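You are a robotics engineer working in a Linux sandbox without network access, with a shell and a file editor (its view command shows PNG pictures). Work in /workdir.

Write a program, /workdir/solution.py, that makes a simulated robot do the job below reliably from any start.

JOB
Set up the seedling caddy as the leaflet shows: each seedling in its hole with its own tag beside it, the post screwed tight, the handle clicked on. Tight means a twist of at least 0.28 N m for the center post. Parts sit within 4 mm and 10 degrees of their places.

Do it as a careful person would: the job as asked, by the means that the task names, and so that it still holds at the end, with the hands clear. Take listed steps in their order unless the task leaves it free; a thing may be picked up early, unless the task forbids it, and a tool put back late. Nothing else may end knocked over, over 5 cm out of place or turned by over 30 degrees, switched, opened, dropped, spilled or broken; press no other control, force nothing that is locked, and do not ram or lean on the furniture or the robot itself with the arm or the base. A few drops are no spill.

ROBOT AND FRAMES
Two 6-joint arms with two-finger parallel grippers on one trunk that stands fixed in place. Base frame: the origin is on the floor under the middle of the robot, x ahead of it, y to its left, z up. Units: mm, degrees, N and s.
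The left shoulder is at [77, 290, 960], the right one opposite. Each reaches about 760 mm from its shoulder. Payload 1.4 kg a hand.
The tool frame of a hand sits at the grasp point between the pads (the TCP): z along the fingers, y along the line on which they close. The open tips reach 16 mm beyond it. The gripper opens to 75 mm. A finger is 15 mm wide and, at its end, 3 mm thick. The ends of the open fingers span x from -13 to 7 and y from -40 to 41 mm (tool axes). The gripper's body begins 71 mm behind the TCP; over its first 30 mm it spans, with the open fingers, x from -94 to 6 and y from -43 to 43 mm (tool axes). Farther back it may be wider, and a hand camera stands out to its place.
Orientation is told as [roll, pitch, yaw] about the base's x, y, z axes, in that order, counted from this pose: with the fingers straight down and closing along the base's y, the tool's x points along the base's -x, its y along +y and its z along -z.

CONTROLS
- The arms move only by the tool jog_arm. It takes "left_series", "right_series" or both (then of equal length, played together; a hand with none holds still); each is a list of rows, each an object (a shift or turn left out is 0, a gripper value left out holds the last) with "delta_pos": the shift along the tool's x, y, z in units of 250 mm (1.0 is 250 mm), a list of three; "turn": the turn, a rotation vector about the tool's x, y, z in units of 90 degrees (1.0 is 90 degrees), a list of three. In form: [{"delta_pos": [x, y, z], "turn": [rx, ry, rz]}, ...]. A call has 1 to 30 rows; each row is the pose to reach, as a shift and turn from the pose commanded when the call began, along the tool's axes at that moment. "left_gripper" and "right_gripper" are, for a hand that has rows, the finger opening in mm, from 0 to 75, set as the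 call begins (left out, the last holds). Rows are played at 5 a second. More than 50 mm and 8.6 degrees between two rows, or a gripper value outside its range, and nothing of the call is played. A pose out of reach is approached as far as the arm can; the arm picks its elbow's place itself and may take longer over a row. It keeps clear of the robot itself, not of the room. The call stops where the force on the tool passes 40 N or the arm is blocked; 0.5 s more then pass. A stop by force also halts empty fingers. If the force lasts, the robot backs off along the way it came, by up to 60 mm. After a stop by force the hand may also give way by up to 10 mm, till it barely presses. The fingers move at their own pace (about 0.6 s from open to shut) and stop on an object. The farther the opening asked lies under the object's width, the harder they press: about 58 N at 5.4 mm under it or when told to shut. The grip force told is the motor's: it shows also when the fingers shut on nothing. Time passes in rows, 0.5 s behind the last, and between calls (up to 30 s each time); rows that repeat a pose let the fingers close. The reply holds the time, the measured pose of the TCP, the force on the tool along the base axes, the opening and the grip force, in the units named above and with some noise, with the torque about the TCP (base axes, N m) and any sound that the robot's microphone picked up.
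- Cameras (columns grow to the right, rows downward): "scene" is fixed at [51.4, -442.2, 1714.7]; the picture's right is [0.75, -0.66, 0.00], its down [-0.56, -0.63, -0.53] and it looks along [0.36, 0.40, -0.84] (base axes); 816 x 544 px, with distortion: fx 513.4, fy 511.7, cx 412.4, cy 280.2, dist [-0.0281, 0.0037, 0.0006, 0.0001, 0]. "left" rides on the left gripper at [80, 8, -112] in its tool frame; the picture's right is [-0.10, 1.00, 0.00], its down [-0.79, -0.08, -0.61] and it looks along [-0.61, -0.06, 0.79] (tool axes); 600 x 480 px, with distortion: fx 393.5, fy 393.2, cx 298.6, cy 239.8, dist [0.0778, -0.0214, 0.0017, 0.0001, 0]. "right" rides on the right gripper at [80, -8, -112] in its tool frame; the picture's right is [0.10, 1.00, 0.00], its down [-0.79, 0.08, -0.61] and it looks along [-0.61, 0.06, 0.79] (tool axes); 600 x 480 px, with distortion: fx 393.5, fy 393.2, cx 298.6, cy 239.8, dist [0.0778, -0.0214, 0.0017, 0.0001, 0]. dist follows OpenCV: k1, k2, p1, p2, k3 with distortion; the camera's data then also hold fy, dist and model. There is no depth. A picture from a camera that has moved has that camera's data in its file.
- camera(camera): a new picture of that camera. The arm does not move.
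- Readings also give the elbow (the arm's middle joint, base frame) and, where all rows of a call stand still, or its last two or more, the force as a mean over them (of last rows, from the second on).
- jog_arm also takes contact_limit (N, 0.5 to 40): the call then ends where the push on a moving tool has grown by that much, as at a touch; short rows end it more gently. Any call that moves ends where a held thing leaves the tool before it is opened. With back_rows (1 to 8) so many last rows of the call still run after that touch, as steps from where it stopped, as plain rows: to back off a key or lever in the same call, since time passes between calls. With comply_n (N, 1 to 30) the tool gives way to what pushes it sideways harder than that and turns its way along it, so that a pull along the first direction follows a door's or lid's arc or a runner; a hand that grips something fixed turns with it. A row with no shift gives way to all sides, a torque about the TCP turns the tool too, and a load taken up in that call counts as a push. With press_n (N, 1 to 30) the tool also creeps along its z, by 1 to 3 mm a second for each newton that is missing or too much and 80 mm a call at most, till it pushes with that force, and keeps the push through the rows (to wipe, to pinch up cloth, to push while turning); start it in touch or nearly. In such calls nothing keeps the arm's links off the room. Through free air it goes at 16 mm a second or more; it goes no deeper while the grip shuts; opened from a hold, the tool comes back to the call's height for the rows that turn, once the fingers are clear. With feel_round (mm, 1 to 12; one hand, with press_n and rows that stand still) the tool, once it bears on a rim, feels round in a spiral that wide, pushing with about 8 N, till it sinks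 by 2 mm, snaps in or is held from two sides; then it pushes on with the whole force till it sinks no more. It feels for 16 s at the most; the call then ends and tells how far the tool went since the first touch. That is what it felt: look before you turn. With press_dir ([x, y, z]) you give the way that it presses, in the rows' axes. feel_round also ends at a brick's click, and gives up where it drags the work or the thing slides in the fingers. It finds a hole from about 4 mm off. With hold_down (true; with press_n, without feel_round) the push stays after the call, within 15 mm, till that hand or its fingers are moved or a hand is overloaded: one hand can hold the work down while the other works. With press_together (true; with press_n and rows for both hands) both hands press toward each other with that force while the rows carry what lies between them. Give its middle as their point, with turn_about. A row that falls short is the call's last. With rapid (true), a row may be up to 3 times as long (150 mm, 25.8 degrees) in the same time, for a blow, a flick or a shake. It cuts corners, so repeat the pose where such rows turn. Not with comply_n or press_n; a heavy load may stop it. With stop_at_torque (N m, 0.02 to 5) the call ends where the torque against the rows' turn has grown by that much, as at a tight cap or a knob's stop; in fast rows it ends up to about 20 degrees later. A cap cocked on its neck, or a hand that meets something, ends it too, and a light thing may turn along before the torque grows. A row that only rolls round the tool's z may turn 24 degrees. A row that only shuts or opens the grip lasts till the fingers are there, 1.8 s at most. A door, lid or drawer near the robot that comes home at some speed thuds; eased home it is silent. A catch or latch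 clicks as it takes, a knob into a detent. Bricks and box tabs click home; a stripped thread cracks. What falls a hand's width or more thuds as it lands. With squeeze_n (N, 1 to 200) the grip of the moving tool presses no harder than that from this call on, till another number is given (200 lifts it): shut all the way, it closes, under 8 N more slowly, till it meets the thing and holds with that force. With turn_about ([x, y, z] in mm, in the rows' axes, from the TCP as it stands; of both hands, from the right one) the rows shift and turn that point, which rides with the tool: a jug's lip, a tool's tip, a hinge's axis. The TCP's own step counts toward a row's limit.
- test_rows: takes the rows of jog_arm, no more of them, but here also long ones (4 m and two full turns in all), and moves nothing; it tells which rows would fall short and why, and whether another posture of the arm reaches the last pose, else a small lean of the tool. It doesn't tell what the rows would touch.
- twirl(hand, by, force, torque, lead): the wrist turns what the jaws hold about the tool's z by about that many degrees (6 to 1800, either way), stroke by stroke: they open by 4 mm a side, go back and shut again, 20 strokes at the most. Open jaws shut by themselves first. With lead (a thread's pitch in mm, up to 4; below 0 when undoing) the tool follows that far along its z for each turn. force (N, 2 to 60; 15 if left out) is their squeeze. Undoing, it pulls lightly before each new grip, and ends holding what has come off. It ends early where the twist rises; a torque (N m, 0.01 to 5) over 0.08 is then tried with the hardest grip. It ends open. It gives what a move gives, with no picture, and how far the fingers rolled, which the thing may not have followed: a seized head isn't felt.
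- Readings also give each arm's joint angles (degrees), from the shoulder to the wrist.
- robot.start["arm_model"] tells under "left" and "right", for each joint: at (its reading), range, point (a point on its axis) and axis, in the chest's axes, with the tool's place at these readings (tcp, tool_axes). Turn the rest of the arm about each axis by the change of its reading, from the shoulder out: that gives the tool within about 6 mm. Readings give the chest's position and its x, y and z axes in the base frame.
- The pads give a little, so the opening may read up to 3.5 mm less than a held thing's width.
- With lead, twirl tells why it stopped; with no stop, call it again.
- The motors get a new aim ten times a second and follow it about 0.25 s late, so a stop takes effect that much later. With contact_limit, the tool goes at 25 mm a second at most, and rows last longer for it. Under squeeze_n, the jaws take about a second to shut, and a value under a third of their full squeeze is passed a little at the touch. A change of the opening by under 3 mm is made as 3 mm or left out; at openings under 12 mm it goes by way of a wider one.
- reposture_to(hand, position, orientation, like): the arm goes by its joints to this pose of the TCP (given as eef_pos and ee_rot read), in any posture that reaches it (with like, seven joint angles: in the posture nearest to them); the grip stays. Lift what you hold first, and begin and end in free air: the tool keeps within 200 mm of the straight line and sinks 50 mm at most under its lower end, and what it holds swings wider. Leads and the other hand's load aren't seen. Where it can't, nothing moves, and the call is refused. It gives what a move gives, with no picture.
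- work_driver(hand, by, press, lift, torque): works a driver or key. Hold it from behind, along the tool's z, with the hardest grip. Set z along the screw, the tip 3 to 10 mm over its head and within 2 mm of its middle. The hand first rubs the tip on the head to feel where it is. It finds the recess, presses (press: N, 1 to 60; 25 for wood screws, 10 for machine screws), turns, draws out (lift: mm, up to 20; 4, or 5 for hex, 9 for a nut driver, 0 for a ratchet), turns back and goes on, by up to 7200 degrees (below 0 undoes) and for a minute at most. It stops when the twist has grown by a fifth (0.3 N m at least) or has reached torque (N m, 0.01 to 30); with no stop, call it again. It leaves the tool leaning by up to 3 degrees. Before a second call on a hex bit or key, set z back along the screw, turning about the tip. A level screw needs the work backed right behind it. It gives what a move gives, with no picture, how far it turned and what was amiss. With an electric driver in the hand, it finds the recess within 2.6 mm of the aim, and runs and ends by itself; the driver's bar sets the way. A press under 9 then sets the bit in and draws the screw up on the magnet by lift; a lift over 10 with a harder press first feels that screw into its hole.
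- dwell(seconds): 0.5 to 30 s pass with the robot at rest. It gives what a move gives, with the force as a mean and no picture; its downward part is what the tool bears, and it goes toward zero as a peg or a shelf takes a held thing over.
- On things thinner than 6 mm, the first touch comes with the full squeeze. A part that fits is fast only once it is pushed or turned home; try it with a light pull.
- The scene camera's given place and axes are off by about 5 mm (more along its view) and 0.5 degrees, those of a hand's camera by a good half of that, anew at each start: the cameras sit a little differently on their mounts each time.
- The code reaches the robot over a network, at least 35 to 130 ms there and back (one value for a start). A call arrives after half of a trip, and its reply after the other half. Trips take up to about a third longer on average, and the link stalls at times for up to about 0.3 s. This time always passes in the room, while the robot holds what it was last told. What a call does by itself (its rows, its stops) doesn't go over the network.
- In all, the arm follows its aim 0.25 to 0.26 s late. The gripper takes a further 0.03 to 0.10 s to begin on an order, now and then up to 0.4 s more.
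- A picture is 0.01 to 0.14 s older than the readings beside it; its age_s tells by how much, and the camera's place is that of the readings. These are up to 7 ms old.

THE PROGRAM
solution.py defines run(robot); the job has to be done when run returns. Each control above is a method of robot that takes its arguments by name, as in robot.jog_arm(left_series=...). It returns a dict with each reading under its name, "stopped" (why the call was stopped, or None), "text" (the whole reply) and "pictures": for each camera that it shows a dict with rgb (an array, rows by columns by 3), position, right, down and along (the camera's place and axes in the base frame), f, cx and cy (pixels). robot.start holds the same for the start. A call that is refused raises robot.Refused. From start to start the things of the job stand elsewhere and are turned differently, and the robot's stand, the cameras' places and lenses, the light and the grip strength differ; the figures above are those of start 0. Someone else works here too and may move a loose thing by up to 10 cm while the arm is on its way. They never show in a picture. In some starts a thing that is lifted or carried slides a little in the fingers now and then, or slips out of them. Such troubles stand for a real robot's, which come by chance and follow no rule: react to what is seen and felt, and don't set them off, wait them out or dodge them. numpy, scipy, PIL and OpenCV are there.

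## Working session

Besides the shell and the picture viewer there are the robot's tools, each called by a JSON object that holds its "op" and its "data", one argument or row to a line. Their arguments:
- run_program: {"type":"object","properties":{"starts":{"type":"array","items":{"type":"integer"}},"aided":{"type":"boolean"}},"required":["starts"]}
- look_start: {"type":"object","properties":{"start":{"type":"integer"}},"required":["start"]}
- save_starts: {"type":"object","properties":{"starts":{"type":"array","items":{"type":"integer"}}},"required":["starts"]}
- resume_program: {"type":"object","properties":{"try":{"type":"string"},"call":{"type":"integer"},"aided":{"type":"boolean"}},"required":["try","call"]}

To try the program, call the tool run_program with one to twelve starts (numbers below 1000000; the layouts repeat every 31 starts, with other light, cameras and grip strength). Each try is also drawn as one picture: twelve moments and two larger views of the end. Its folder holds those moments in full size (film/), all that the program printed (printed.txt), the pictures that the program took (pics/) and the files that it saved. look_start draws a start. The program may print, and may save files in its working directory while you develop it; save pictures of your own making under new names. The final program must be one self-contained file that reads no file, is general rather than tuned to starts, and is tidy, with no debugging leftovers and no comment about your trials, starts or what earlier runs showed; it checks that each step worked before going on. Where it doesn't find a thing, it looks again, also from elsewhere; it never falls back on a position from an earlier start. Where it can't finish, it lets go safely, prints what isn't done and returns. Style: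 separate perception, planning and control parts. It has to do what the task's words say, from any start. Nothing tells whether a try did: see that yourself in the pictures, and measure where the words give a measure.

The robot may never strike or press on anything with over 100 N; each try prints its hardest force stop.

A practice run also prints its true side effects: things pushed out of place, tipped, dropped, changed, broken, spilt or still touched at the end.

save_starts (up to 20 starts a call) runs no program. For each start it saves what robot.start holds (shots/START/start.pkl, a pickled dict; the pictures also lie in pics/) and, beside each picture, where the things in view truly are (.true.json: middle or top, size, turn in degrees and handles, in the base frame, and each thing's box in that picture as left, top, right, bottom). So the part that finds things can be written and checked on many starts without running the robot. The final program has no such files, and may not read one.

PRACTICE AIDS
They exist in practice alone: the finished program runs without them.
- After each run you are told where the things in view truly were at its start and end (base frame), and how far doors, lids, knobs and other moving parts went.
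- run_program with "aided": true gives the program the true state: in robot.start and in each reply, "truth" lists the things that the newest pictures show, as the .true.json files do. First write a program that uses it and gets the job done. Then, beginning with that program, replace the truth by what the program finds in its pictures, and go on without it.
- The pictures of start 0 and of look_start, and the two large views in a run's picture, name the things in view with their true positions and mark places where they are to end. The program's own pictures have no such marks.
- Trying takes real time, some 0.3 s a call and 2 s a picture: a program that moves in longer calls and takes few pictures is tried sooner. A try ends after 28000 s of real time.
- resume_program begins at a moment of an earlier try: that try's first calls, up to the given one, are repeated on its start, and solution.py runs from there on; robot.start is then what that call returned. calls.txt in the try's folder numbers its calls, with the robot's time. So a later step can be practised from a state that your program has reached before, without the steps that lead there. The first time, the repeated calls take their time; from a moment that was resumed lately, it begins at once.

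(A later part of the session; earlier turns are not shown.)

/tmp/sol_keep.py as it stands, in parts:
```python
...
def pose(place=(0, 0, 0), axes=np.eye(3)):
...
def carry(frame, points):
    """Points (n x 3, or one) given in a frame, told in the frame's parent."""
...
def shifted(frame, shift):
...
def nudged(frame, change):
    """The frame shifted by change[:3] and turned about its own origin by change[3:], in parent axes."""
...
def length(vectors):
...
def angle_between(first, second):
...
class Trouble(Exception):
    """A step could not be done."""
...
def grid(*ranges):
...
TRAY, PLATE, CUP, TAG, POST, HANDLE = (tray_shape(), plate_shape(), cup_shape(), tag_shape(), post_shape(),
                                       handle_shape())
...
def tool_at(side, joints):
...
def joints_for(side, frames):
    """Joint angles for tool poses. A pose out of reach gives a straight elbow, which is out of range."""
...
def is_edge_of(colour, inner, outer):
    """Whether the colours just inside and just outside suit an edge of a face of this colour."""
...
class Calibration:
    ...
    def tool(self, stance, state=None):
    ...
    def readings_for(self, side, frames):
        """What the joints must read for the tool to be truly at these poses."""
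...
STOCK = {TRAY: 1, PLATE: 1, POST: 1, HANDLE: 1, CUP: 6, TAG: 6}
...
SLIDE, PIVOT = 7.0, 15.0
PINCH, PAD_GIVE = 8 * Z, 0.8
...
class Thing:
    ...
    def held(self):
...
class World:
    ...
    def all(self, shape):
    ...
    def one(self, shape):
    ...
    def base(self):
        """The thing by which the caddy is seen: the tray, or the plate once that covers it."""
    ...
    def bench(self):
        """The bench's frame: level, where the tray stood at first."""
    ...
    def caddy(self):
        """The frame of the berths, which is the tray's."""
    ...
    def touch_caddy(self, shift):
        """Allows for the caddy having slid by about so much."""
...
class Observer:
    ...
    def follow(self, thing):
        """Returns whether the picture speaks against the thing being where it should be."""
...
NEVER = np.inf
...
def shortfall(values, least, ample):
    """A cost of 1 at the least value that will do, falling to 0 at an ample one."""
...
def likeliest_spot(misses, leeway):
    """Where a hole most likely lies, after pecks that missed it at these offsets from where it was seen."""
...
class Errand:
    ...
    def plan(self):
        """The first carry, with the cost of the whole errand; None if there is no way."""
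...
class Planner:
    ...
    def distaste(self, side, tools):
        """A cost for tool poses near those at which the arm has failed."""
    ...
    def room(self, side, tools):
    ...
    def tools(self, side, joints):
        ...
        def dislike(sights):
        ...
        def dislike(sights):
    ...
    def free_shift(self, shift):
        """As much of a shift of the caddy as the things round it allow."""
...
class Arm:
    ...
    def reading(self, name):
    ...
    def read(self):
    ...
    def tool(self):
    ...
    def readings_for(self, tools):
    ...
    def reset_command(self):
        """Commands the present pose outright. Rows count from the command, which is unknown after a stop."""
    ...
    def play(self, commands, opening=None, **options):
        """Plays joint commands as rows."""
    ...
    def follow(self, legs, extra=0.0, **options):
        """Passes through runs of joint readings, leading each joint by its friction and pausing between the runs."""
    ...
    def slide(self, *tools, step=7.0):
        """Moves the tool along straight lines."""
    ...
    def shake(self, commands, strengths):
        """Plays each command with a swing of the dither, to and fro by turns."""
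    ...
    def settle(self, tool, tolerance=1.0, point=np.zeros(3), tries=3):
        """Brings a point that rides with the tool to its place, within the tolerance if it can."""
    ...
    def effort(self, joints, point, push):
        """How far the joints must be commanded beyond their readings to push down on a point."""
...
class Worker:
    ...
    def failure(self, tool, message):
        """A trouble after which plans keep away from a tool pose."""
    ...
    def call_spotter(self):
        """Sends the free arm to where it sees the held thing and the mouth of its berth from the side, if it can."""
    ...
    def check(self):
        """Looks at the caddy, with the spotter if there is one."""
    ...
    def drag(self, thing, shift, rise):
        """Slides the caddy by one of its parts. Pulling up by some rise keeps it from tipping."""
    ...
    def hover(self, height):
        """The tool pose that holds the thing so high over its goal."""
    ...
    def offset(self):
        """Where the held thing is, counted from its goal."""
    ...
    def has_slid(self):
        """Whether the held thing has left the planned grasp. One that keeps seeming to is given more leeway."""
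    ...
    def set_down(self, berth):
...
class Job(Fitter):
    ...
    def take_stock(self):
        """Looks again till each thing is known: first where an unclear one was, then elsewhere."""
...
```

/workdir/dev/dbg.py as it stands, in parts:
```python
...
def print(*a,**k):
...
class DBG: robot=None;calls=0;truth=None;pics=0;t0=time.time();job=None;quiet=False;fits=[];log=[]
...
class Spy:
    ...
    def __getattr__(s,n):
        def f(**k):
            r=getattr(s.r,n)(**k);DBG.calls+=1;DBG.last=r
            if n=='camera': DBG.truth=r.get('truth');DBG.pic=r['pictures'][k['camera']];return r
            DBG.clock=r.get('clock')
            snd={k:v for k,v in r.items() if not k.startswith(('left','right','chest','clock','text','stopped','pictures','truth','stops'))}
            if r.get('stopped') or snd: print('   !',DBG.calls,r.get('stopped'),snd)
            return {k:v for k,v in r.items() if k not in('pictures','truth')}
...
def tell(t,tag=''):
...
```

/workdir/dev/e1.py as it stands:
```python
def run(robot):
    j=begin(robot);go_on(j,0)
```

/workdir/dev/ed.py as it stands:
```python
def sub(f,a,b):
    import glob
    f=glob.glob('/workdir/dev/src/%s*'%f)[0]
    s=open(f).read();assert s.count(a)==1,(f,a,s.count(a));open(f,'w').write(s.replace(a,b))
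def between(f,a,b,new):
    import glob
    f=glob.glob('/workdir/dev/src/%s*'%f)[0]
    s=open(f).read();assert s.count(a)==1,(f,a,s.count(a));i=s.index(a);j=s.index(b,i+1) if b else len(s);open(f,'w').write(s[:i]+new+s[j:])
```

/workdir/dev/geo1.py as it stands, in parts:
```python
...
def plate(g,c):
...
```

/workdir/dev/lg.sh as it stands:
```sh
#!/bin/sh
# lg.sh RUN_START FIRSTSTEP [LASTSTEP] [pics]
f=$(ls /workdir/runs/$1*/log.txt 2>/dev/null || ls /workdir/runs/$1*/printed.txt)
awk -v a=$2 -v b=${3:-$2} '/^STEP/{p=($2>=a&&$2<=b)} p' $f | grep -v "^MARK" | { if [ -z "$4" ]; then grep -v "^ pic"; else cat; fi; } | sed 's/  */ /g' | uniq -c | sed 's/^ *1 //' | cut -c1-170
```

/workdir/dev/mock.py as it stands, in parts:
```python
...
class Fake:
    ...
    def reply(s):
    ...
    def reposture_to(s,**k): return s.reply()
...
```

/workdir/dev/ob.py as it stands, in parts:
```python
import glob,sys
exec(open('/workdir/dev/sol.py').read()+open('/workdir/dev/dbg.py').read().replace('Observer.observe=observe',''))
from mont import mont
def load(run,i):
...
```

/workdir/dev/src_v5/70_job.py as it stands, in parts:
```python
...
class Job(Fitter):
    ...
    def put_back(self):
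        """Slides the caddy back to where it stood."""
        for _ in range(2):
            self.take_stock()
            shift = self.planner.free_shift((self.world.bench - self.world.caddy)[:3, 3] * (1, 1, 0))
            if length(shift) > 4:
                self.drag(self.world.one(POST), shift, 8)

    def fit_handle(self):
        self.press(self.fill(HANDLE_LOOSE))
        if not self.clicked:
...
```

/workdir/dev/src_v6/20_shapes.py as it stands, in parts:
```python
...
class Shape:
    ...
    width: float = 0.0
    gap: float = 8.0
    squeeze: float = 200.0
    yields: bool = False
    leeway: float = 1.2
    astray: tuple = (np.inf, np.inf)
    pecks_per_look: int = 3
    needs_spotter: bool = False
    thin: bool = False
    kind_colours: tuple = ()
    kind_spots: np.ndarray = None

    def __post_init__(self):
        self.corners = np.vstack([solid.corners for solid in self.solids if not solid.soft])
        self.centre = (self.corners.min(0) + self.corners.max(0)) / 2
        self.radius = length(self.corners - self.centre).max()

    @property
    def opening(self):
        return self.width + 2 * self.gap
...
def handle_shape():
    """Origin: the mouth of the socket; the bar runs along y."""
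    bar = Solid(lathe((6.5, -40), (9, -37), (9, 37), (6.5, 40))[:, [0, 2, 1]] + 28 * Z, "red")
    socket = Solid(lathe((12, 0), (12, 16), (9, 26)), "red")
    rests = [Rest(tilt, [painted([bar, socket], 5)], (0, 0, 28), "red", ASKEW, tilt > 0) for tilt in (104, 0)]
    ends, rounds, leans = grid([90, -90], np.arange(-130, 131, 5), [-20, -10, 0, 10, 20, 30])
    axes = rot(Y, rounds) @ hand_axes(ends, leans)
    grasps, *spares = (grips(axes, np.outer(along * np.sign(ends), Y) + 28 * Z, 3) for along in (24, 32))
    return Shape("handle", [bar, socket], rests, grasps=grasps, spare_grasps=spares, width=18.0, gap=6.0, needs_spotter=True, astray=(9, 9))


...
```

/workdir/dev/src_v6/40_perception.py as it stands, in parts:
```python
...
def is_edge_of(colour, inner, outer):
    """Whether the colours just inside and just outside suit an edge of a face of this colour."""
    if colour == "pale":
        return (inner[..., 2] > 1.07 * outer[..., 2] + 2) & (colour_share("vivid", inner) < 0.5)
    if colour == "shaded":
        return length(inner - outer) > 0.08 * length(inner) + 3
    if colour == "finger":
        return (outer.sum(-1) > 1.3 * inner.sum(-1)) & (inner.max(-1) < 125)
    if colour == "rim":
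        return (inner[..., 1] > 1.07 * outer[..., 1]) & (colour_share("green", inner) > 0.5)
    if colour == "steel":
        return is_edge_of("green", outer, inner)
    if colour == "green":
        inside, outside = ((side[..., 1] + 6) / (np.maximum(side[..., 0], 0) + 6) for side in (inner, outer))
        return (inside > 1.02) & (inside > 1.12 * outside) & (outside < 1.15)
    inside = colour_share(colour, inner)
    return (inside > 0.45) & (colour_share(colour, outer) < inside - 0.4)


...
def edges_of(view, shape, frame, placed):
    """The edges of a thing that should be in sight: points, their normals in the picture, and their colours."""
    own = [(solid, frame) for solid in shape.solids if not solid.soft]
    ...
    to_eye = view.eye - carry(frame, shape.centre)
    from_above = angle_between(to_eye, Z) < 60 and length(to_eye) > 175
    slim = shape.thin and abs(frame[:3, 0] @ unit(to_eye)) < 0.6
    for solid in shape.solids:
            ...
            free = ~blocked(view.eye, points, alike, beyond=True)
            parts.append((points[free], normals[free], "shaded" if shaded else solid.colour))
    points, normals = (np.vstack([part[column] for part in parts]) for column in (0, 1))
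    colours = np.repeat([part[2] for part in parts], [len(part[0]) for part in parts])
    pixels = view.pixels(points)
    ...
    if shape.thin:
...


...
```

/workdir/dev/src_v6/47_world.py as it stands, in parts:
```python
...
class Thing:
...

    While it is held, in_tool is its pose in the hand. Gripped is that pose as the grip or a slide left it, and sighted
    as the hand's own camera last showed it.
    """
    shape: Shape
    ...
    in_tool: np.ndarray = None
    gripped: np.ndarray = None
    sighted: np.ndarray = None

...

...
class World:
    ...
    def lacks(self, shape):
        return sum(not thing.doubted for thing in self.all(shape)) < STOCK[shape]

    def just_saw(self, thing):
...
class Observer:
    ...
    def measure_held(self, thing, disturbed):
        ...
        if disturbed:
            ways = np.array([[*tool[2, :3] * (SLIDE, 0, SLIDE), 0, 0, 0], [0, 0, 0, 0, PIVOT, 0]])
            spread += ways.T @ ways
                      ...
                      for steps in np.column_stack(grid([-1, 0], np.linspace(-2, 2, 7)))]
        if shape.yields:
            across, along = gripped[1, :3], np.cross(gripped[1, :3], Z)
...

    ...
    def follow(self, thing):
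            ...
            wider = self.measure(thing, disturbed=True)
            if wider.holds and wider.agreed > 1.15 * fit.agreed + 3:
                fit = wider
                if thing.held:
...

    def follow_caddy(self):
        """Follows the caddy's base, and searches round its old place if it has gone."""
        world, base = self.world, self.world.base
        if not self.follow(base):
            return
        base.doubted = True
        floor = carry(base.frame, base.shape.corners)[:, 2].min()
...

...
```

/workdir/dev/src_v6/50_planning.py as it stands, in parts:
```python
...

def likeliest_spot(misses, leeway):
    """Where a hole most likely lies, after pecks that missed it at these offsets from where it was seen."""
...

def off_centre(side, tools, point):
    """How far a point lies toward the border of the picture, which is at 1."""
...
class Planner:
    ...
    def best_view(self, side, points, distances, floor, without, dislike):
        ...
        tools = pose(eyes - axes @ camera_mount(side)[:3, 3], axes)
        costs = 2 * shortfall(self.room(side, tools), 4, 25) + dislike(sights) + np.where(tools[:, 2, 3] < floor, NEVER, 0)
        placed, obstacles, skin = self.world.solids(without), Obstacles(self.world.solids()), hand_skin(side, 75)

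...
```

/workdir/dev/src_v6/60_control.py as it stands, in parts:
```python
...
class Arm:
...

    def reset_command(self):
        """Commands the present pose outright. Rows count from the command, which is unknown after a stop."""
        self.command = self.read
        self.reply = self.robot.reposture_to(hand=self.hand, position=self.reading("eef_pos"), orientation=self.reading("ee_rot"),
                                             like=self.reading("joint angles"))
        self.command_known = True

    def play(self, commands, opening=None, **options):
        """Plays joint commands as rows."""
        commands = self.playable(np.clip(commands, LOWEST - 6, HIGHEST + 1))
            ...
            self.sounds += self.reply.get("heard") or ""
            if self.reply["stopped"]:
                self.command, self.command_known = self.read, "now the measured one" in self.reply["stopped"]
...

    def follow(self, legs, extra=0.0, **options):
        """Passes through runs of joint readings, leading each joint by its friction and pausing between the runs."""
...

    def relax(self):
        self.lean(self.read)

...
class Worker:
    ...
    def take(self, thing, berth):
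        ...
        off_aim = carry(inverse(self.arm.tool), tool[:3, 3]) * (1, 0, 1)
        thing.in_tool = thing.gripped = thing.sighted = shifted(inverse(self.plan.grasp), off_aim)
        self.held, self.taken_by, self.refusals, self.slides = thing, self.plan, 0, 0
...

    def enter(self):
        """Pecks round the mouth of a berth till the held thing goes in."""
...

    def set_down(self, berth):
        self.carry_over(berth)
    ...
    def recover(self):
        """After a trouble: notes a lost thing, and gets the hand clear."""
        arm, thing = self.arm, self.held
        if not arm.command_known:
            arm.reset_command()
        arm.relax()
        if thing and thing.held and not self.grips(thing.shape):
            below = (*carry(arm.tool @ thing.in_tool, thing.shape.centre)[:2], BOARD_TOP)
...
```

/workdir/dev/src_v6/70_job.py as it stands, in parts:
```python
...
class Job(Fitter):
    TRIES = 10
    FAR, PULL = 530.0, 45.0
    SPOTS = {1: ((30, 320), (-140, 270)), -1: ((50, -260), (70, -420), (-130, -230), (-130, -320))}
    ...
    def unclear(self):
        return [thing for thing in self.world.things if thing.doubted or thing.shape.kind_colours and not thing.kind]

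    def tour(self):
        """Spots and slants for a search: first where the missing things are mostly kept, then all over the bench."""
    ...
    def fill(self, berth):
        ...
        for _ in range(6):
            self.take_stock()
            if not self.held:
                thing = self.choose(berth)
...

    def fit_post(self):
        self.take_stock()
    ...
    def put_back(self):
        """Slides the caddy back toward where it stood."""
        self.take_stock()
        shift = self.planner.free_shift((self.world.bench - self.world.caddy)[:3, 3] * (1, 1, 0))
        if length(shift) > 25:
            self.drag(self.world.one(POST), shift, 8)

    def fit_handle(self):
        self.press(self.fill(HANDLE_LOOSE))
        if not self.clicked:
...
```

```bash
cd /workdir/dev; cat > p2.py <<'E'
from ed import *
# arm: rows that fall short
between('60_','    def reset_command(self):','    def play(self','''    def reset_command(self):
        """Commands the present pose outright. Rows count from the command, which is unknown after a stop."""
        self.command = self.read
        with contextlib.suppress(self.robot.Refused):
            self.reply = self.robot.reposture_to(hand=self.hand, position=self.reading("eef_pos"),
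                                                 orientation=self.reading("ee_rot"), like=self.reading("joint angles"))
            self.command_known = True

''')
between('60_','            if self.reply["stopped"]:','    def follow(self','''            stop = self.reply["stopped"] or "it cannot get there" * ("out of reach" in self.reply["text"])
            if stop:
                self.command, self.command_known = self.read, "now the measured one" in stop
                if "torque grew" in stop:
                    return
                raise Trouble(f"the {self.hand} arm stopped: {stop}")

''')
sub('60_','''    def relax(self):
''','''    def wiggle(self, tool, point):
        """Shakes the hand toward a pose, with a light push down on a point that rides with it."""
        joints = self.readings_for(tool)
        self.shake(joints + self.effort(joints, carry(tool, point), 1.5), np.linspace(1, 0.5, 4))

    def step_back(self):
        """Draws the hand back from what it looks at, as far as that goes."""
        with contextlib.suppress(Trouble):
            self.play([joints_for(self.side, tool_at(self.side, self.command) @ pose(-30 * Planner.SIGHT))])

    def relax(self):
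''')
between('60_','    def enter(self):','    def set_down(self','''    def sunk(self):
        """How far the held thing is below the mouth of its berth."""
        return self.plan.berth.depth - self.offset()[2]

    def peck(self, aim):
        """Lowers the held thing onto the mouth of its berth. A snug one that begins to sink is wiggled in."""
        arm = self.arm
        arm.slide(shifted(self.hover(self.plan.berth.depth - 9), aim), step=4.5)
        print("     peck", aim[:2], self.offset()[:2], self.sunk(), arm.reading("contact_force"))
        if self.held.shape.snug and 1.2 < self.sunk() < 5:
            arm.wiggle(shifted(arm.tool, -6 * Z), self.held.in_tool[:3, 3])
            print("     wiggled", self.offset()[:2], self.sunk(), arm.reading("contact_force"))
        if self.spotter_out:
            self.check()
            tell(self.held, "spotted"); print("     seen", self.offset()[:2], self.sunk())

    def enter(self):
        """Pecks round the mouth of a berth till the held thing goes in."""
        arm, shape, depth = self.arm, self.held.shape, self.plan.berth.depth
        arm.slide(self.hover(depth + 6))
        if shape.needs_spotter:
            self.call_spotter()
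        if self.spotter_out:
            self.check()
            tell(self.held, "spotted"); print("     hover", self.offset() - depth * Z)
        misses, aim = [], np.zeros(3)
        for count in range(1, 25):
            if self.has_slid():
                raise Trouble(f"the {self.held.name} has slid in the fingers")
            if not misses:
                arm.settle(self.hover(depth + 6), 0.7 * shape.leeway, self.held.in_tool[:3, 3])
            self.peck(aim)
            beside = np.any(np.abs(self.offset()[:2]) > shape.astray)
            if self.sunk() > min(4.5, 0.55 * depth) and not beside:
                return
            misses.append(self.offset())
            up = shifted(arm.tool, (11 + self.sunk()) * Z) if beside else shifted(self.hover(depth + 11), aim)
            aim = next_aim(aim, misses, shape.leeway)
            arm.slide(up, shifted(self.hover(depth + 11), aim))
            if count % shape.pecks_per_look == 0:
                self.world.touch_caddy(0.5)
                self.check()
        raise self.failure(self.hover(0), f"the {self.held.name} does not go in")

    def is_down(self):
        """Whether the held thing is at its goal. One that seems to be below it is not where it is taken to be."""
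        deepest = -6.5 if self.held.shape.yields else -4.5
        return length(self.offset()) < 6.5 and self.offset()[2] > deepest and not self.held.doubted

    def lower(self):
        """Lowers the held thing till it bears. If it is not in its place it is kept, unless that goes on happening."""
        self.arm.slide(self.hover(-3))
        self.arm.wiggle(self.hover(-3), self.held.in_tool[:3, 3])
        print("     down", self.offset(), self.arm.reading("contact_force"))
        if not self.is_down():
            self.check()
            print("     down again", self.offset()); tell(self.held)
        if not self.is_down() and self.refusals < 2:
            self.refusals += 1
            raise self.failure(self.hover(0), f"the {self.held.name} does not go down into its place")

''')
between('60_','        arm, thing = self.arm, self.held\n        if not arm.command_known','        if thing and thing.held and not','''        arm, other, thing = self.arm, self.arms[-self.arm.side], self.held
        if self.spotter_out:
            self.planner.shunned[other.side].append(other.tool)
            other.step_back()
        if not arm.command_known:
            arm.reset_command()
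        arm.relax()
''')
between('50_','def likeliest_spot(','def off_centre','''def next_aim(aim, misses, leeway):
    """Shifts the aim toward where a hole most likely lies, after pecks that missed it at these offsets."""
    spots = np.column_stack(grid(np.linspace(-4, 4, 33), np.linspace(-4, 4, 33), [0])) * leeway
    chances = (1 + (length(spots) / (2 * leeway)) ** 2) ** -2
    for miss in misses:
        chances *= 1 - 0.9 * np.exp(-(length((spots - miss)[:, :2]) / leeway) ** 2)
    step = np.clip(0.7 * (spots[chances.argmax()] - misses[-1]) * (1, 1, 0), -2 * leeway, 2 * leeway)
    return np.clip(aim + step, -7 * leeway, 7 * leeway)


''')
sub('50_','''        costs = 2 * shortfall(self.room(side, tools), 4, 25) + dislike(sights) + np.where(tools[:, 2, 3] < floor, NEVER, 0)
''','''        costs = 2 * shortfall(self.room(side, tools), 4, 25) + dislike(sights) + self.distaste(side, tools)
        costs[tools[:, 2, 3] < floor] = NEVER
''')
# shapes
sub('20_','''    thin: bool = False
''','''    thin: bool = False
    snug: bool = False
    roll: float = 0.0
''')
sub('20_','needs_spotter=True, astray=(9, 9))','needs_spotter=True, astray=(9, 9), snug=True, roll=10.0)')
# held fits
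sub('47_','''    While it is held, in_tool is its pose in the hand. Gripped is that pose as the grip or a slide left it, and sighted
    as the hand's own camera last showed it.
''','''    While it is held, in_tool is its pose in the hand. Taken is that pose as the fingers shut on it, gripped as the
    last slide left it, and sighted as the hand's own camera last showed it.
''')
sub('47_','''    gripped: np.ndarray = None
''','''    taken: np.ndarray = None
    gripped: np.ndarray = None
''')
sub('60_','thing.in_tool = thing.gripped = thing.sighted =','thing.in_tool = thing.taken = thing.gripped = thing.sighted =')
between('47_','            ways = np.array([[*tool[2, :3]','        if shape.yields:','''            ways = np.array([[*tool[2, :3] * (SLIDE, 0, SLIDE), 0, 0, 0], [0, 0, 0, 0, PIVOT, 0],
                             [0, 0, 0, *shape.roll * gripped[:3, 1]]])
            spread += ways.T @ ways
            steps = np.column_stack(grid([-1, 0], np.linspace(-2, 2, 7), [-2, 0, 2] if shape.roll else [0]))
            starts = [tool @ thing.taken, *tool @ nudged(pose(PINCH), steps @ ways) @ pose(-PINCH) @ gripped]
''')
sub('47_','''            if wider.holds and wider.agreed > 1.15 * fit.agreed + 3:
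''','''            foreshortened = thing.held and thing.shape.needs_spotter and self.holder is self.stance
            if wider.holds and wider.agreed > 1.15 * fit.agreed + 3 + 0.25 * fit.seen * foreshortened:
''')
sub('47_','''        world, base = self.world, self.world.base
        if not self.follow(base):
            return
''','''        world, base, plate = self.world, self.world.base, self.world.one(PLATE)
        hidden = plate not in (None, base) and not plate.held and length((plate.frame - base.frame)[:2, 3]) < 10
        if hidden or not self.follow(base):
            return
''')
# job
sub('70_','FAR, PULL = 530.0, 45.0','FAR, NEAR = 522.0, 512.0')
between('70_','        self.take_stock()\n        if self.world.caddy[0, 3] > self.FAR','    def fit_post','''        for _ in range(2):
            self.take_stock()
            place = self.world.caddy[:3, 3]
            shift = self.planner.free_shift(np.array([self.NEAR - place[0], self.world.bench[1, 3] - place[1], 0]))
            if place[0] > self.FAR and length(shift) > 5:
                self.drag(self.world.base, shift, 0)

''')
between('70_','''        """Slides the caddy back toward''','    def fit_handle','''        """Slides the caddy back toward where it stood."""
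        for _ in range(2):
            self.take_stock()
            shift = self.planner.free_shift((self.world.bench - self.world.caddy)[:3, 3] * (1, 1, 0))
            if length(shift) > 25:
                self.drag(self.world.one(POST), shift, 8)

''')
E
PYTHONPATH=. python3 p2.py && python3 - <<'E'
s=open('/workdir/dev/dbg.py').read()
s=s.replace("            if r.get('stopped') or snd:","            if 'out of reach' in r.get('text',''): print('   ! SHORT',DBG.calls,[l for l in r['text'].split('\\n') if 'out of reach' in l])\n            if r.get('stopped') or snd:")
open('/workdir/dev/dbg.py','w').write(s)
E
cat build.sh; grep -n "text" mock.py; head -c 1500 t41.py; echo; cat t42.py
```

```text
#!/bin/sh
# build.sh [extra files...]  -> /workdir/solution.py ; always refreshes dev/sol.py
cd /workdir/dev
cat src/*.py > sol.py
cat sol.py "$@" > ../solution.py
from ob import *
import sys
def terr(w,t,frame,board):
    c={CUP:44*Z,PLATE:3.5*Z}.get(t.shape,t.shape.centre)
    o=np.array([board[0]+20,board[1],750]);m=carry(inverse(w.bench)@frame,c)
    C=[x for x in DBG.truth or [] if t.shape.name in x['name']]
    if not C: return np.full(4,np.nan)
    x=min(C,key=lambda x:length(x['centre']-o-m))
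    return np.r_[m-(x['centre']-o),angle_between(frame[:3,2],Z)-x['tilt']]
out=[]
for d in sorted(glob.glob('/workdir/runs/%s_*'%sys.argv[1])):
    n=len(glob.glob(d+'/obs_*'));board=None;run=d.split('/')[-1]
    for k in range(1,n+1):
        w,pic,st=load(run,k);T=DBG.truth or []
        b=[x for x in T if 'board' in x['name']]
        if b: board=np.array(b[0]['centre'],float)
        h=[t for t in w.things if t.held]
        if not h: continue
        t=h[0]
        if t.sighted is None: t.sighted=t.in_tool
        v=View(pic);o=Observer(w,v,st)
        w.pictures+=1;o.calibration.arrive(st);v.frame=o.calibration.camera(st);o.carry_along();v.hide_fingers(o.calibration.tool(st),st.opening);o.follow_caddy()
        f=o.measure(t);g=o.measure(t,True) if f.quality<.85 and f.seen>=10 else f
        tool=w.calibration.tool(o.holder)
        out.append(dict(run=run,k=k,shape=t.shape.name,aside=o.holder is not st,f=(f.agreed,f.seen),g=(g.agreed,g.seen),ef=terr(w,t,f.frame,board),eg=terr(w,t,g.frame,board),ep=terr(w,t,tool@t.in_tool,board),e0=terr(w,t,tool@t.gripped,board),move=change_between(t.gripped,inverse(tool)@g.frame)))
pickle.dump(out,op
import pickle,numpy as np,sys
np.set_printoptions(precision=0,suppress=True,linewidth=200)
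D=sum((pickle.load(open('/tmp/held_%s.pkl'%r,'rb')) for r in sys.argv[1:]),[])
print(len(D))
for d in D:
    f,g=d['f'],d['g'];qf=f[0]/max(f[1],1);qg=g[0]/max(g[1],1)
    if qf<.8 and f[1]>=(90 if 0 else 20) and (g[0]>=16 and qg>.6 or g[0]>=10 and qg>.85) and g[0]>1.15*f[0]+3:
        print(d['run'][2:3]+d['run'][9:],d['k'],d['shape'][:4],'AO'[not d['aside']],'%d/%d>%d/%d'%(f+g),'%.2f'%qg,'e0',d['e0'],'eg',d['eg'],'mv',d['move'][3:])
```

```bash
cd /workdir/dev; cat > p3.py <<'E'
from ed import *
between('47_','            foreshortened = ','                fit = wider','''            foreshortened = thing.held and thing.shape.needs_spotter and self.holder is self.stance
            better = wider.quality > fit.quality + 0.35 or not foreshortened
            if wider.holds and wider.agreed > 1.15 * fit.agreed + 3 and better:
''')
E
PYTHONPATH=. python3 p3.py; ./build.sh dbg.py e1.py; sed -i 's/if t.sighted is None: t.sighted=t.in_tool/if t.sighted is None: t.sighted=t.in_tool\n        if t.taken is None: t.taken=t.gripped/' t41.py; sed -i 's/    if t.sighted is None: t.sighted=t.in_tool/    if t.taken is None: t.taken=t.gripped/' t43.py; grep -n "stopped" mock.py | cut -c1-200; grep -n "po:" /workdir/runs/037_start129/log.txt | sed -n '1,200p' | awk -F'|' '{print $1,$2}' | tail -22 | cut -c1-140; nproc
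```

```text
15:        r={'stopped':None,'heard':s.heard};s.heard=None
56: pic 23 c73 R 0.8s 16 PlPoSeSeTaHa   pl:83/93 po:30/46 po:31/46 se:90/138 se:88/138 ta:45/78 ta:51/79 
333: pic 119 c467 L 0.6s 16 PoSeSeTaTaHa   po:17/46 po:23/36 
336: pic 120 c470 L 1.0s 16 PlPoSeSeSeSeSeSeTaTaTaTaTaTa   pl:55/118 pl:103/120 po:21/27 po:22/27 ta:25/41 ta:25/41 
337: pic 121 c473 R 0.9s 16 PlPoSeSeSeSeSeSeTaTaTaTaTaTaHa   pl:184/213 po:2/29 po:24/26 
345: pic 123 c484 L 0.6s 16 PlSeSeSeSeSeSeTaTaTaTaTaTaPo   pl:103/128 po:5/61 po:13/64 
2
```

```bash
cd /workdir/dev; sed -i "s/r={'stopped':None,'heard':s.heard}/r={'stopped':None,'text':'','heard':s.heard}/" mock.py; ./lg.sh 037_start129 16 16 pics | cut -c1-160 | head -24; python3 t43.py 037_start129:119 037_start129:120 037_start129:121 037_start154:119
```

```text
STEP 16 screw the post tight t=970 real 1096
 pic 118 c462 L 0.2s 16 PoSeSeTaTaHa | 
PLAN t=982 post L cost 2.8 tilt 37>55 az -47>-90 [ 0. 0. 53.5] 
 before post seen [-136.77 224.42 8.63] yaw -89.7 tilt 89.5 true [-184. 246. 9.] yaw -117.0 tilt 90 err [0.17 2.8 0.11]
 pic 119 c467 L 0.6s 16 PoSeSeTaTaHa | po:17/46 po:23/36 
 width 25.9 50.6 [25.94 0.19 39.05 -1.55 27.87 0.75]
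 held post seen [-142.17 212.87 -2.07] yaw -35.2 tilt 62.0 true [-183. 246. 45.] yaw -118.0 tilt 90 err [ 2.12 -6.87 -22.16]
 pic 120 c470 L 1.0s 16 PlPoSeSeSeSeSeSeTaTaTaTaTaTa | pl:55/118 pl:103/120 po:21/27 po:22/27 ta:25/41 ta:25/41 
 pic 121 c473 R 0.9s 16 PlPoSeSeSeSeSeSeTaTaTaTaTaTaHa | pl:184/213 po:2/29 po:24/26 
 spotted post seen [-24.89 -17. 77.79] yaw -152.2 tilt 18.6 true [-14. -14. 131.] yaw -162.0 tilt 29 err [ 2.6 7.14 -2.97]
 hover [-23.94 -18.21 18.29]
 peck [0. 0.] [ -0.43 0.18 -11.39] [0.1, -0.8, 0.4]
 pic 122 c478 R 0.4s 16 PlSeSeSeSeSeSeTaTaTaTaTaTaHa | pl:180/205 
 spotted post UNSEEN [-1.55 1.37 48.1 ] yaw -150.3 tilt 0.1 true [ -4. -4. 102.] yaw -159.0 tilt 11 err [ 2.53 5.42 -0.9 ]
 seen [ -0.39 0.25 -11.46]
 down [-1.44 0.07 -5.57] [2.2, -4.0, 1.8]
 pic 123 c484 L 0.6s 16 PlSeSeSeSeSeSeTaTaTaTaTaTaPo | pl:103/128 po:5/61 po:13/64 
 pic 124 c485 R 0.4s 16 PlSeSeSeSeSeSeTaTaTaTaTaTaHa | pl:185/201 
 after post UNSEEN [-1.1 -0.43 53.61] yaw -150.3 tilt 0.1 true [-6. 23. 53.] yaw -82.0 tilt 105 err [ 4.8 -23.46 53.61]
     10 Trouble: there is no way to bring the post to its place
FAILED screw the post tight
 plate seen [-1.26 -0.16 30.17] yaw -0.4 tilt 0.1 true [ 0. 0. 33.] yaw 90.0 tilt 0 err [-1.27 -0.16 0.67]
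 kohlrabi seedling seen [-42.59 -1.32 4.4 ] yaw 29.7 tilt 0.7 true [-42. -1. 48.] yaw -38.0 tilt 0 err [-0.79 0.2 0.4 ]
 collard seedling seen [-43.49 78.83 4.42] yaw 29.7 tilt 0.5 true [-42. 78. 48.] yaw -75.0 tilt 0 err [-1.16 0.7 0.42]
```

View /workdir/v/m.png

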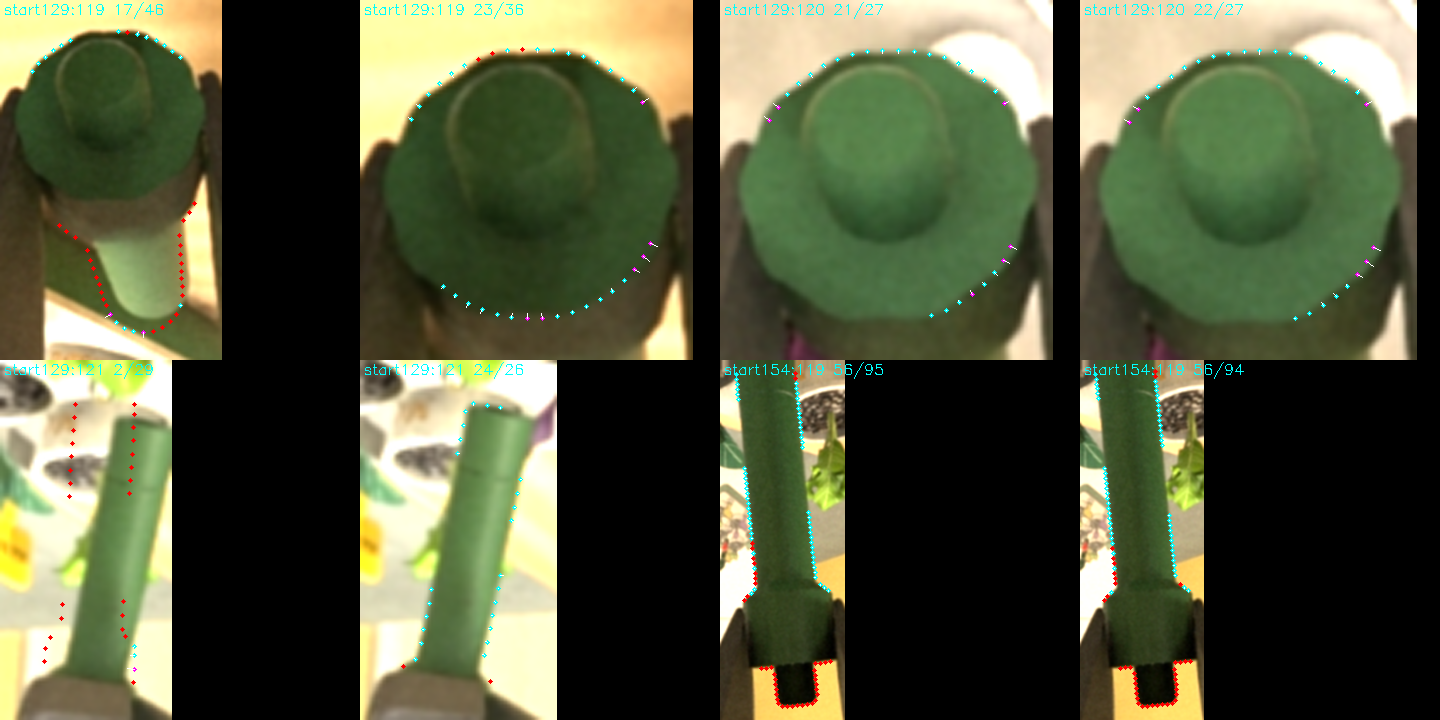

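```bash
cd /workdir/dev; cat > p4.py <<'E'
from ed import *
sub('40_','''    if colour == "steel":
''','''    if colour == "dusky":
        return is_edge_of("green", inner, outer) | is_edge_of("finger", inner, outer)
    if colour == "steel":
''')
sub('40_','''    from_above = angle_between(to_eye, Z) < 60 and length(to_eye) > 175
''','''    in_hand = length(to_eye) < 175
    from_above = angle_between(to_eye, Z) < 60 and not in_hand
''')
sub('40_','''            parts.append((points[free], normals[free], "shaded" if shaded else solid.colour))
''','''            colour = "shaded" if shaded else "dusky" if in_hand and shape is POST else solid.colour
            parts.append((points[free], normals[free], colour))
''')
sub('47_','''        return sum(not thing.doubted for thing in self.all(shape)) < STOCK[shape]
''','''        return sum(thing.held or not thing.doubted for thing in self.all(shape)) < STOCK[shape]
''')
sub('70_','''        return [thing for thing in self.world.things if thing.doubted or thing.shape.kind_colours and not thing.kind]
''','''        return [thing for thing in self.world.things
                if not thing.held and (thing.doubted or thing.shape.kind_colours and not thing.kind)]
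''')
E
cp /tmp/held_037.pkl /tmp/held_037old.pkl 2>/dev/null; PYTHONPATH=. python3 p4.py; ./build.sh dbg.py e1.py; time python3 t41.py 037; python3 - <<'E'
import pickle,numpy as np
np.set_printoptions(precision=0,suppress=True,linewidth=200)
D=pickle.load(open('/tmp/held_037.pkl','rb'))
for d in D:
    f,g=d['f'],d['g'];qf=f[0]/max(f[1],1);qg=g[0]/max(g[1],1)
    acc=qf<.8 and f[1]>=20 and (g[0]>=16 and qg>.6 or g[0]>=10 and qg>.85) and g[0]>1.15*f[0]+3 and (d['aside'] or d['shape'] in('seedling','plate') or qg>qf+.35)
    if acc or (d['shape']=='post' and not d['aside'] and f[1]>=20) or (qf<.45 and f[1]>=25):
        print(d['run'][9:],d['k'],d['shape'][:4],'AO'[not d['aside']],'%d/%d>%d/%d'%(f+g),'ACC' if acc else '   ','e0',d['e0'],'ef',d['ef'],*(('eg',d['eg']) if acc else ()))
E
```

```text
124 43 seed O 57/111>77/110 ACC e0 [ 1. -0.  8. -0.] ef [-2.  0. 11.  2.] eg [ 2. -0. -1. -1.]
124 106 tag O 21/45>68/75 ACC e0 [ 1.  1. 10.  2.] ef [-2.  1.  9.  5.] eg [ 1.  1. -2.  1.]
124 116 post O 93/93>93/93     e0 [-1.  1.  2. -2.] ef [-1.  1.  1. -1.]
124 117 post O 93/93>93/93     e0 [-1.  1.  2. -2.] ef [-1.  1.  1. -1.]
124 118 post O 90/94>90/94     e0 [ 1.  0.  2. -2.] ef [ 1.  0.  1. -1.]
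124 121 post O 32/42>32/36     e0 [ 0.  1.  1. -0.] ef [ 0.  1.  0. -0.]
124 122 post O 42/43>42/43     e0 [ 1.  1.  1. -0.] ef [ 1.  1.  1. -0.]
124 156 post O 44/44>44/44     e0 [ 0.  0.  0. -0.] ef [0. 0. 0. 0.]
127 110 post O 119/119>119/119     e0 [-0. -0.  2. -1.] ef [ 0. -0.  2.  0.]
127 111 post O 94/99>94/99     e0 [-0. -0.  0.  2.] ef [-1.  0.  1.  2.]
127 133 hand A 24/55>32/45 ACC e0 [  1.   0.   0. -13.] ef [  1.  -1.  -1. -15.] eg [-1.  2. -0. -2.]
127 136 hand A 26/53>33/43 ACC e0 [  1.   1.   0. -14.] ef [  1.  -0.  -1. -15.] eg [-2.  2. -0. -1.]
127 137 hand A 26/55>36/46 ACC e0 [  1.   0.  -0. -17.] ef [  2.  -0.  -1. -18.] eg [-1.  2. -0. -1.]
127 138 hand A 26/55>35/47 ACC e0 [  2.   0.  -0. -14.] ef [  2.  -1.  -1. -15.] eg [-1.  2. -1. -1.]
127 139 hand A 27/53>36/45 ACC e0 [  1.   1.  -0. -12.] ef [  2.   1.  -1. -13.] eg [-1.  2. -1. -1.]
127 141 hand A 28/54>38/47 ACC e0 [  1.   1.  -1. -16.] ef [  1.  -0.  -2. -16.] eg [-1.  3. -1. -1.]
127 142 hand A 27/54>35/46 ACC e0 [  0.   0.   0. -12.] ef [  1.   0.  -1. -13.] eg [-1.  2. -1. -1.]
127 144 hand A 23/54>33/45 ACC e0 [  0.  -1.   0. -13.] ef [  2.  -2.  -1. -14.] eg [-0.  1. -0. -2.]
127 145 hand A 26/55>40/48 ACC e0 [  1.   0.  -0. -17.] ef [  2.  -0.  -1. -16.] eg [-0.  2. -1. -1.]
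127 147 hand A 25/56>36/47 ACC e0 [  1.   0.   0. -13.] ef [  2.  -0.  -1. -14.] eg [-0.  1. -1. -2.]
127 149 hand A 27/54>35/47 ACC e0 [  0.   1.   0. -16.] ef [  1.  -0.  -1. -15.] eg [-1.  2. -1. -1.]
127 150 hand A 27/54>35/46 ACC e0 [  1.   1.  -0. -12.] ef [  2.  -0.  -1. -13.] eg [-0.  2. -1. -1.]
127 153 hand A 28/54>39/48 ACC e0 [  1.   1.  -0. -16.] ef [  2.  -1.  -2. -15.] eg [-1.  2. -1. -1.]
127 154 hand A 28/55>36/45 ACC e0 [ -0.   1.   1. -12.] ef [  1.   0.  -0. -12.] eg [-1.  2. -0. -1.]
127 157 hand A 27/57>36/43 ACC e0 [  0.   1.   1. -14.] ef [  2.   0.  -1. -14.] eg [-1.  2. -0. -2.]
127 161 hand A 25/54>37/42 ACC e0 [  0.   0.   1. -15.] ef [  2.  -0.  -0. -16.] eg [-0.  2.  0. -2.]
127 162 hand A 25/54>38/49 ACC e0 [  0.   0.   1. -12.] ef [  2.  -1.  -1. -13.] eg [-0.  2. -0. -1.]
127 163 hand A 26/55>33/44 ACC e0 [ -0.  -0.   1. -11.] ef [  2.  -1.  -1. -12.] eg [-0.  1. -0. -1.]
127 164 hand A 27/55>35/46 ACC e0 [  0.   0.   1. -11.] ef [  2.  -1.  -0. -12.] eg [-1.  1. -0. -1.]
127 165 hand A 26/53>37/44 ACC e0 [  1.   1.   1. -14.] ef [  2.   0.   0. -15.] eg [-1.  2. -0. -2.]
127 169 hand O 39/126>50/126     e0 [ -0.   2.   1. -17.] ef [  1.  -0.   0. -16.]
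127 170 hand O 38/126>51/126     e0 [ -0.   2.   1. -17.] ef [  1.  -0.   0. -16.]
127 197 hand A 38/63>47/55 ACC e0 [  1.   1.   1. -10.] ef [  1.  -2.  -0. -10.] eg [ 0.  1. -2. -0.]
127 207 hand A 34/62>56/63 ACC e0 [ -1.   0.   0. -10.] ef [ -0.   1.   0. -11.] eg [-1.  2. -1. -1.]
127 208 hand A 33/64>58/67 ACC e0 [-2. -2.  0. -8.] ef [-1.  1.  0. -9.] eg [-1.  2. -1. -0.]
127 209 hand A 33/62>57/67 ACC e0 [-1. -1.  0. -8.] ef [-1.  1.  0. -9.] eg [-1.  2. -1.  0.]
127 210 hand A 34/65>58/67 ACC e0 [-2. -1.  0. -8.] ef [ -1.   1.   0. -10.] eg [-1.  1. -1. -0.]
127 211 hand A 31/64>61/66 ACC e0 [-2. -1.  1. -9.] ef [ -1.   1.   1. -10.] eg [-1.  2.  0. -0.]
127 212 hand A 38/68>64/71 ACC e0 [-1. -0.  0. -9.] ef [-1.  1.  0. -9.] eg [-1.  2. -1. -0.]
127 213 hand A 41/68>64/71 ACC e0 [ 0.  1.  1. -9.] ef [-1.  1.  1. -9.] eg [-1.  2. -0. -0.]
127 214 hand A 45/66>60/68 ACC e0 [-1. -1.  0. -5.] ef [-1.  0.  0. -6.] eg [-1.  1. -1. -0.]
127 215 hand A 41/65>62/70 ACC e0 [ 0.  1.  1. -9.] ef [-0.  1.  1. -9.] eg [-1.  2. -0.  0.]
127 216 hand A 43/65>61/69 ACC e0 [ 0.  1.  0. -6.] ef [-0.  2.  0. -8.] eg [-0.  2. -1. -1.]
127 217 hand A 40/65>63/70 ACC e0 [ 0.  1.  0. -6.] ef [-0.  1.  0. -7.] eg [-0.  2. -1. -0.]
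127 218 hand A 43/68>61/69 ACC e0 [ 0.  1.  1. -5.] ef [-1.  1.  1. -7.] eg [-1.  2. -0. -0.]
127 219 hand A 41/68>66/72 ACC e0 [ 0.  0.  0. -7.] ef [ 0.  0.  0. -9.] eg [-0.  1. -1. -0.]
127 220 hand A 40/68>60/69 ACC e0 [-1. -1.  1. -5.] ef [-0.  0.  1. -7.] eg [-1.  1. -0. -1.]
127 221 hand A 47/69>63/70 ACC e0 [-1. -1.  0. -5.] ef [-0. -0.  0. -7.] eg [-0.  0. -1. -0.]
127 222 hand A 43/67>63/69 ACC e0 [ 0.  0.  0. -5.] ef [-0.  1.  0. -7.] eg [-0.  1. -1. -0.]
127 223 hand A 47/67>64/69 ACC e0 [-0.  1.  1. -7.] ef [-0.  0.  1. -8.] eg [-1.  1. -0. -0.]
127 224 hand A 42/66>63/71 ACC e0 [-0.  1.  0. -6.] ef [-1.  2. -0. -8.] eg [-1.  2. -1. -0.]
127 228 hand O 28/81>30/81     e0 [-1. -0.  1. -0.] ef [-1. -0.  1. -0.]
127 229 hand O 34/81>34/82     e0 [-1. -0.  1. -0.] ef [-1. -0.  1. -0.]
129 119 post O 29/48>28/48     e0 [-0.  2.  1. -1.] ef [0. 2. 3. 3.]
129 120 post O 21/27>22/27     e0 [ 13.  15. -15. -29.] ef [ 13.  15. -15. -29.]
129 121 post A 2/29>24/26 ACC e0 [ 12.  16. -16. -28.] ef [ 13.  16. -16. -29.] eg [  3.   7.  -3. -10.]
130 37 seed O 72/129>86/132 ACC e0 [-0. -1.  0. -0.] ef [-1.  1.  2. -1.] eg [-1.  1.  1.  1.]
130 45 seed O 44/91>67/97 ACC e0 [-0.  1. -0.  1.] ef [-1.  1.  0.  8.] eg [-0.  1.  2.  9.]
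130 46 seed O 57/98>77/98 ACC e0 [-1. -0.  2. -9.] ef [-1. -0.  1. -9.] eg [-0. -0. -1.  1.]
130 100 post O 114/115>114/115     e0 [ 0. -1.  1. -0.] ef [ 0. -0.  1.  1.]
130 101 post O 113/115>113/115     e0 [ 0.  0.  0. -0.] ef [ 1.  1.  0. -0.]
132 23 seed O 70/119>87/120 ACC e0 [-2. -0. -1. -0.] ef [-2. -1. -1. -1.] eg [-1.  1. -1. -1.]
132 92 tag A 18/62>19/64     e0 [ -0.  -1. -13. -14.] ef [ -4.  -0. -12.  -8.]
132 93 tag A 22/64>22/63     e0 [ -0.  -1. -13. -14.] ef [ -4.  -0. -12.  -8.]
132 94 tag A 21/63>22/63     e0 [ -0.  -1. -13. -14.] ef [ -5.  -0. -12.  -7.]
137 168 post O 113/113>113/113     e0 [0. 1. 1. 0.] ef [-1.  0.  0.  0.]
137 169 post O 103/113>103/113     e0 [-0. -2.  0.  0.] ef [-1. -3. -1.  1.]
137 189 hand O 48/117>53/116     e0 [-1. -2. -1.  2.] ef [-0. -1. -1.  2.]
137 190 hand O 49/116>52/116     e0 [-1. -2. -1.  2.] ef [-1. -1. -1.  1.]
140 99 post O 115/116>115/116     e0 [-1. -0.  1. -0.] ef [-1.  0.  1. -0.]
140 100 post O 103/116>103/116     e0 [-1. -0.  0.  2.] ef [-0. -1. -1.  2.]
142 111 post O 32/36>32/36     e0 [-1. -2.  0.  0.] ef [-1. -1.  0. -0.]
142 112 post O 34/36>34/36     e0 [-0. -1.  2. -0.] ef [-0. -0.  2. -0.]
146 102 post O 86/91>86/91     e0 [ 0. -0.  2. -0.] ef [ 0. -1.  2. -0.]
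146 105 post O 87/90>87/90     e0 [ 2. -1.  1. -1.] ef [ 2. -1.  1. -1.]
146 106 post O 89/91>89/91     e0 [-1. -2.  0. -1.] ef [-0. -2.  0. -1.]
146 109 post O 23/34>33/35     e0 [-4. -0.  1. -1.] ef [-4. -0.  1. -1.]
146 110 post O 23/26>23/26     e0 [  9.  -5.  -2. -17.] ef [  9.  -5.  -2. -17.]
146 111 post A 0/53>30/37 ACC e0 [ 11.  -4.  -1. -17.] ef [ 11.  -4.  -2. -17.] eg [-0.  2. -0.  0.]
146 113 post O 23/36>33/35     e0 [ 3.  0. -2.  1.] ef [ 2.  1. -2.  1.]
146 114 post O 23/26>23/26     e0 [ 11.  -6.  -3. -17.] ef [ 11.  -5.  -4. -16.]
146 115 post A 0/55>28/37 ACC e0 [ 12.  -5.  -2. -18.] ef [ 12.  -5.  -2. -17.] eg [1. 1. 1. 1.]
150 107 post O 53/53>53/53     e0 [-2. -3.  1. -0.] ef [-2. -3.  0.  0.]
150 108 post O 53/53>53/53     e0 [0. 2. 3. 0.] ef [-0.  1.  2.  0.]
154 111 post O 87/87>87/87     e0 [-1. -2.  1. -1.] ef [-1. -1.  1. -1.]
154 112 post O 82/88>82/88     e0 [ 0. -2.  2. -1.] ef [-0. -1.  2. -1.]
154 118 post O 120/120>120/120     e0 [ 0. -1. -0. -0.] ef [ 0.  0. -0.  0.]
154 119 post O 93/94>93/94     e0 [-0.  0.  2.  1.] ef [-0. -1.  0. -0.]
154 147 post O 119/121>119/121     e0 [ 1. -0.  2.  0.] ef [1. 1. 1. 0.]
real	5m52.967s
user	5m55.339s
sys	0m5.407s
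```

```bash
cd /workdir/dev; python3 t43.py 037_start137:189 037_start127:228 037_start127:169 037_start132:90
```

```text
(no output)
```

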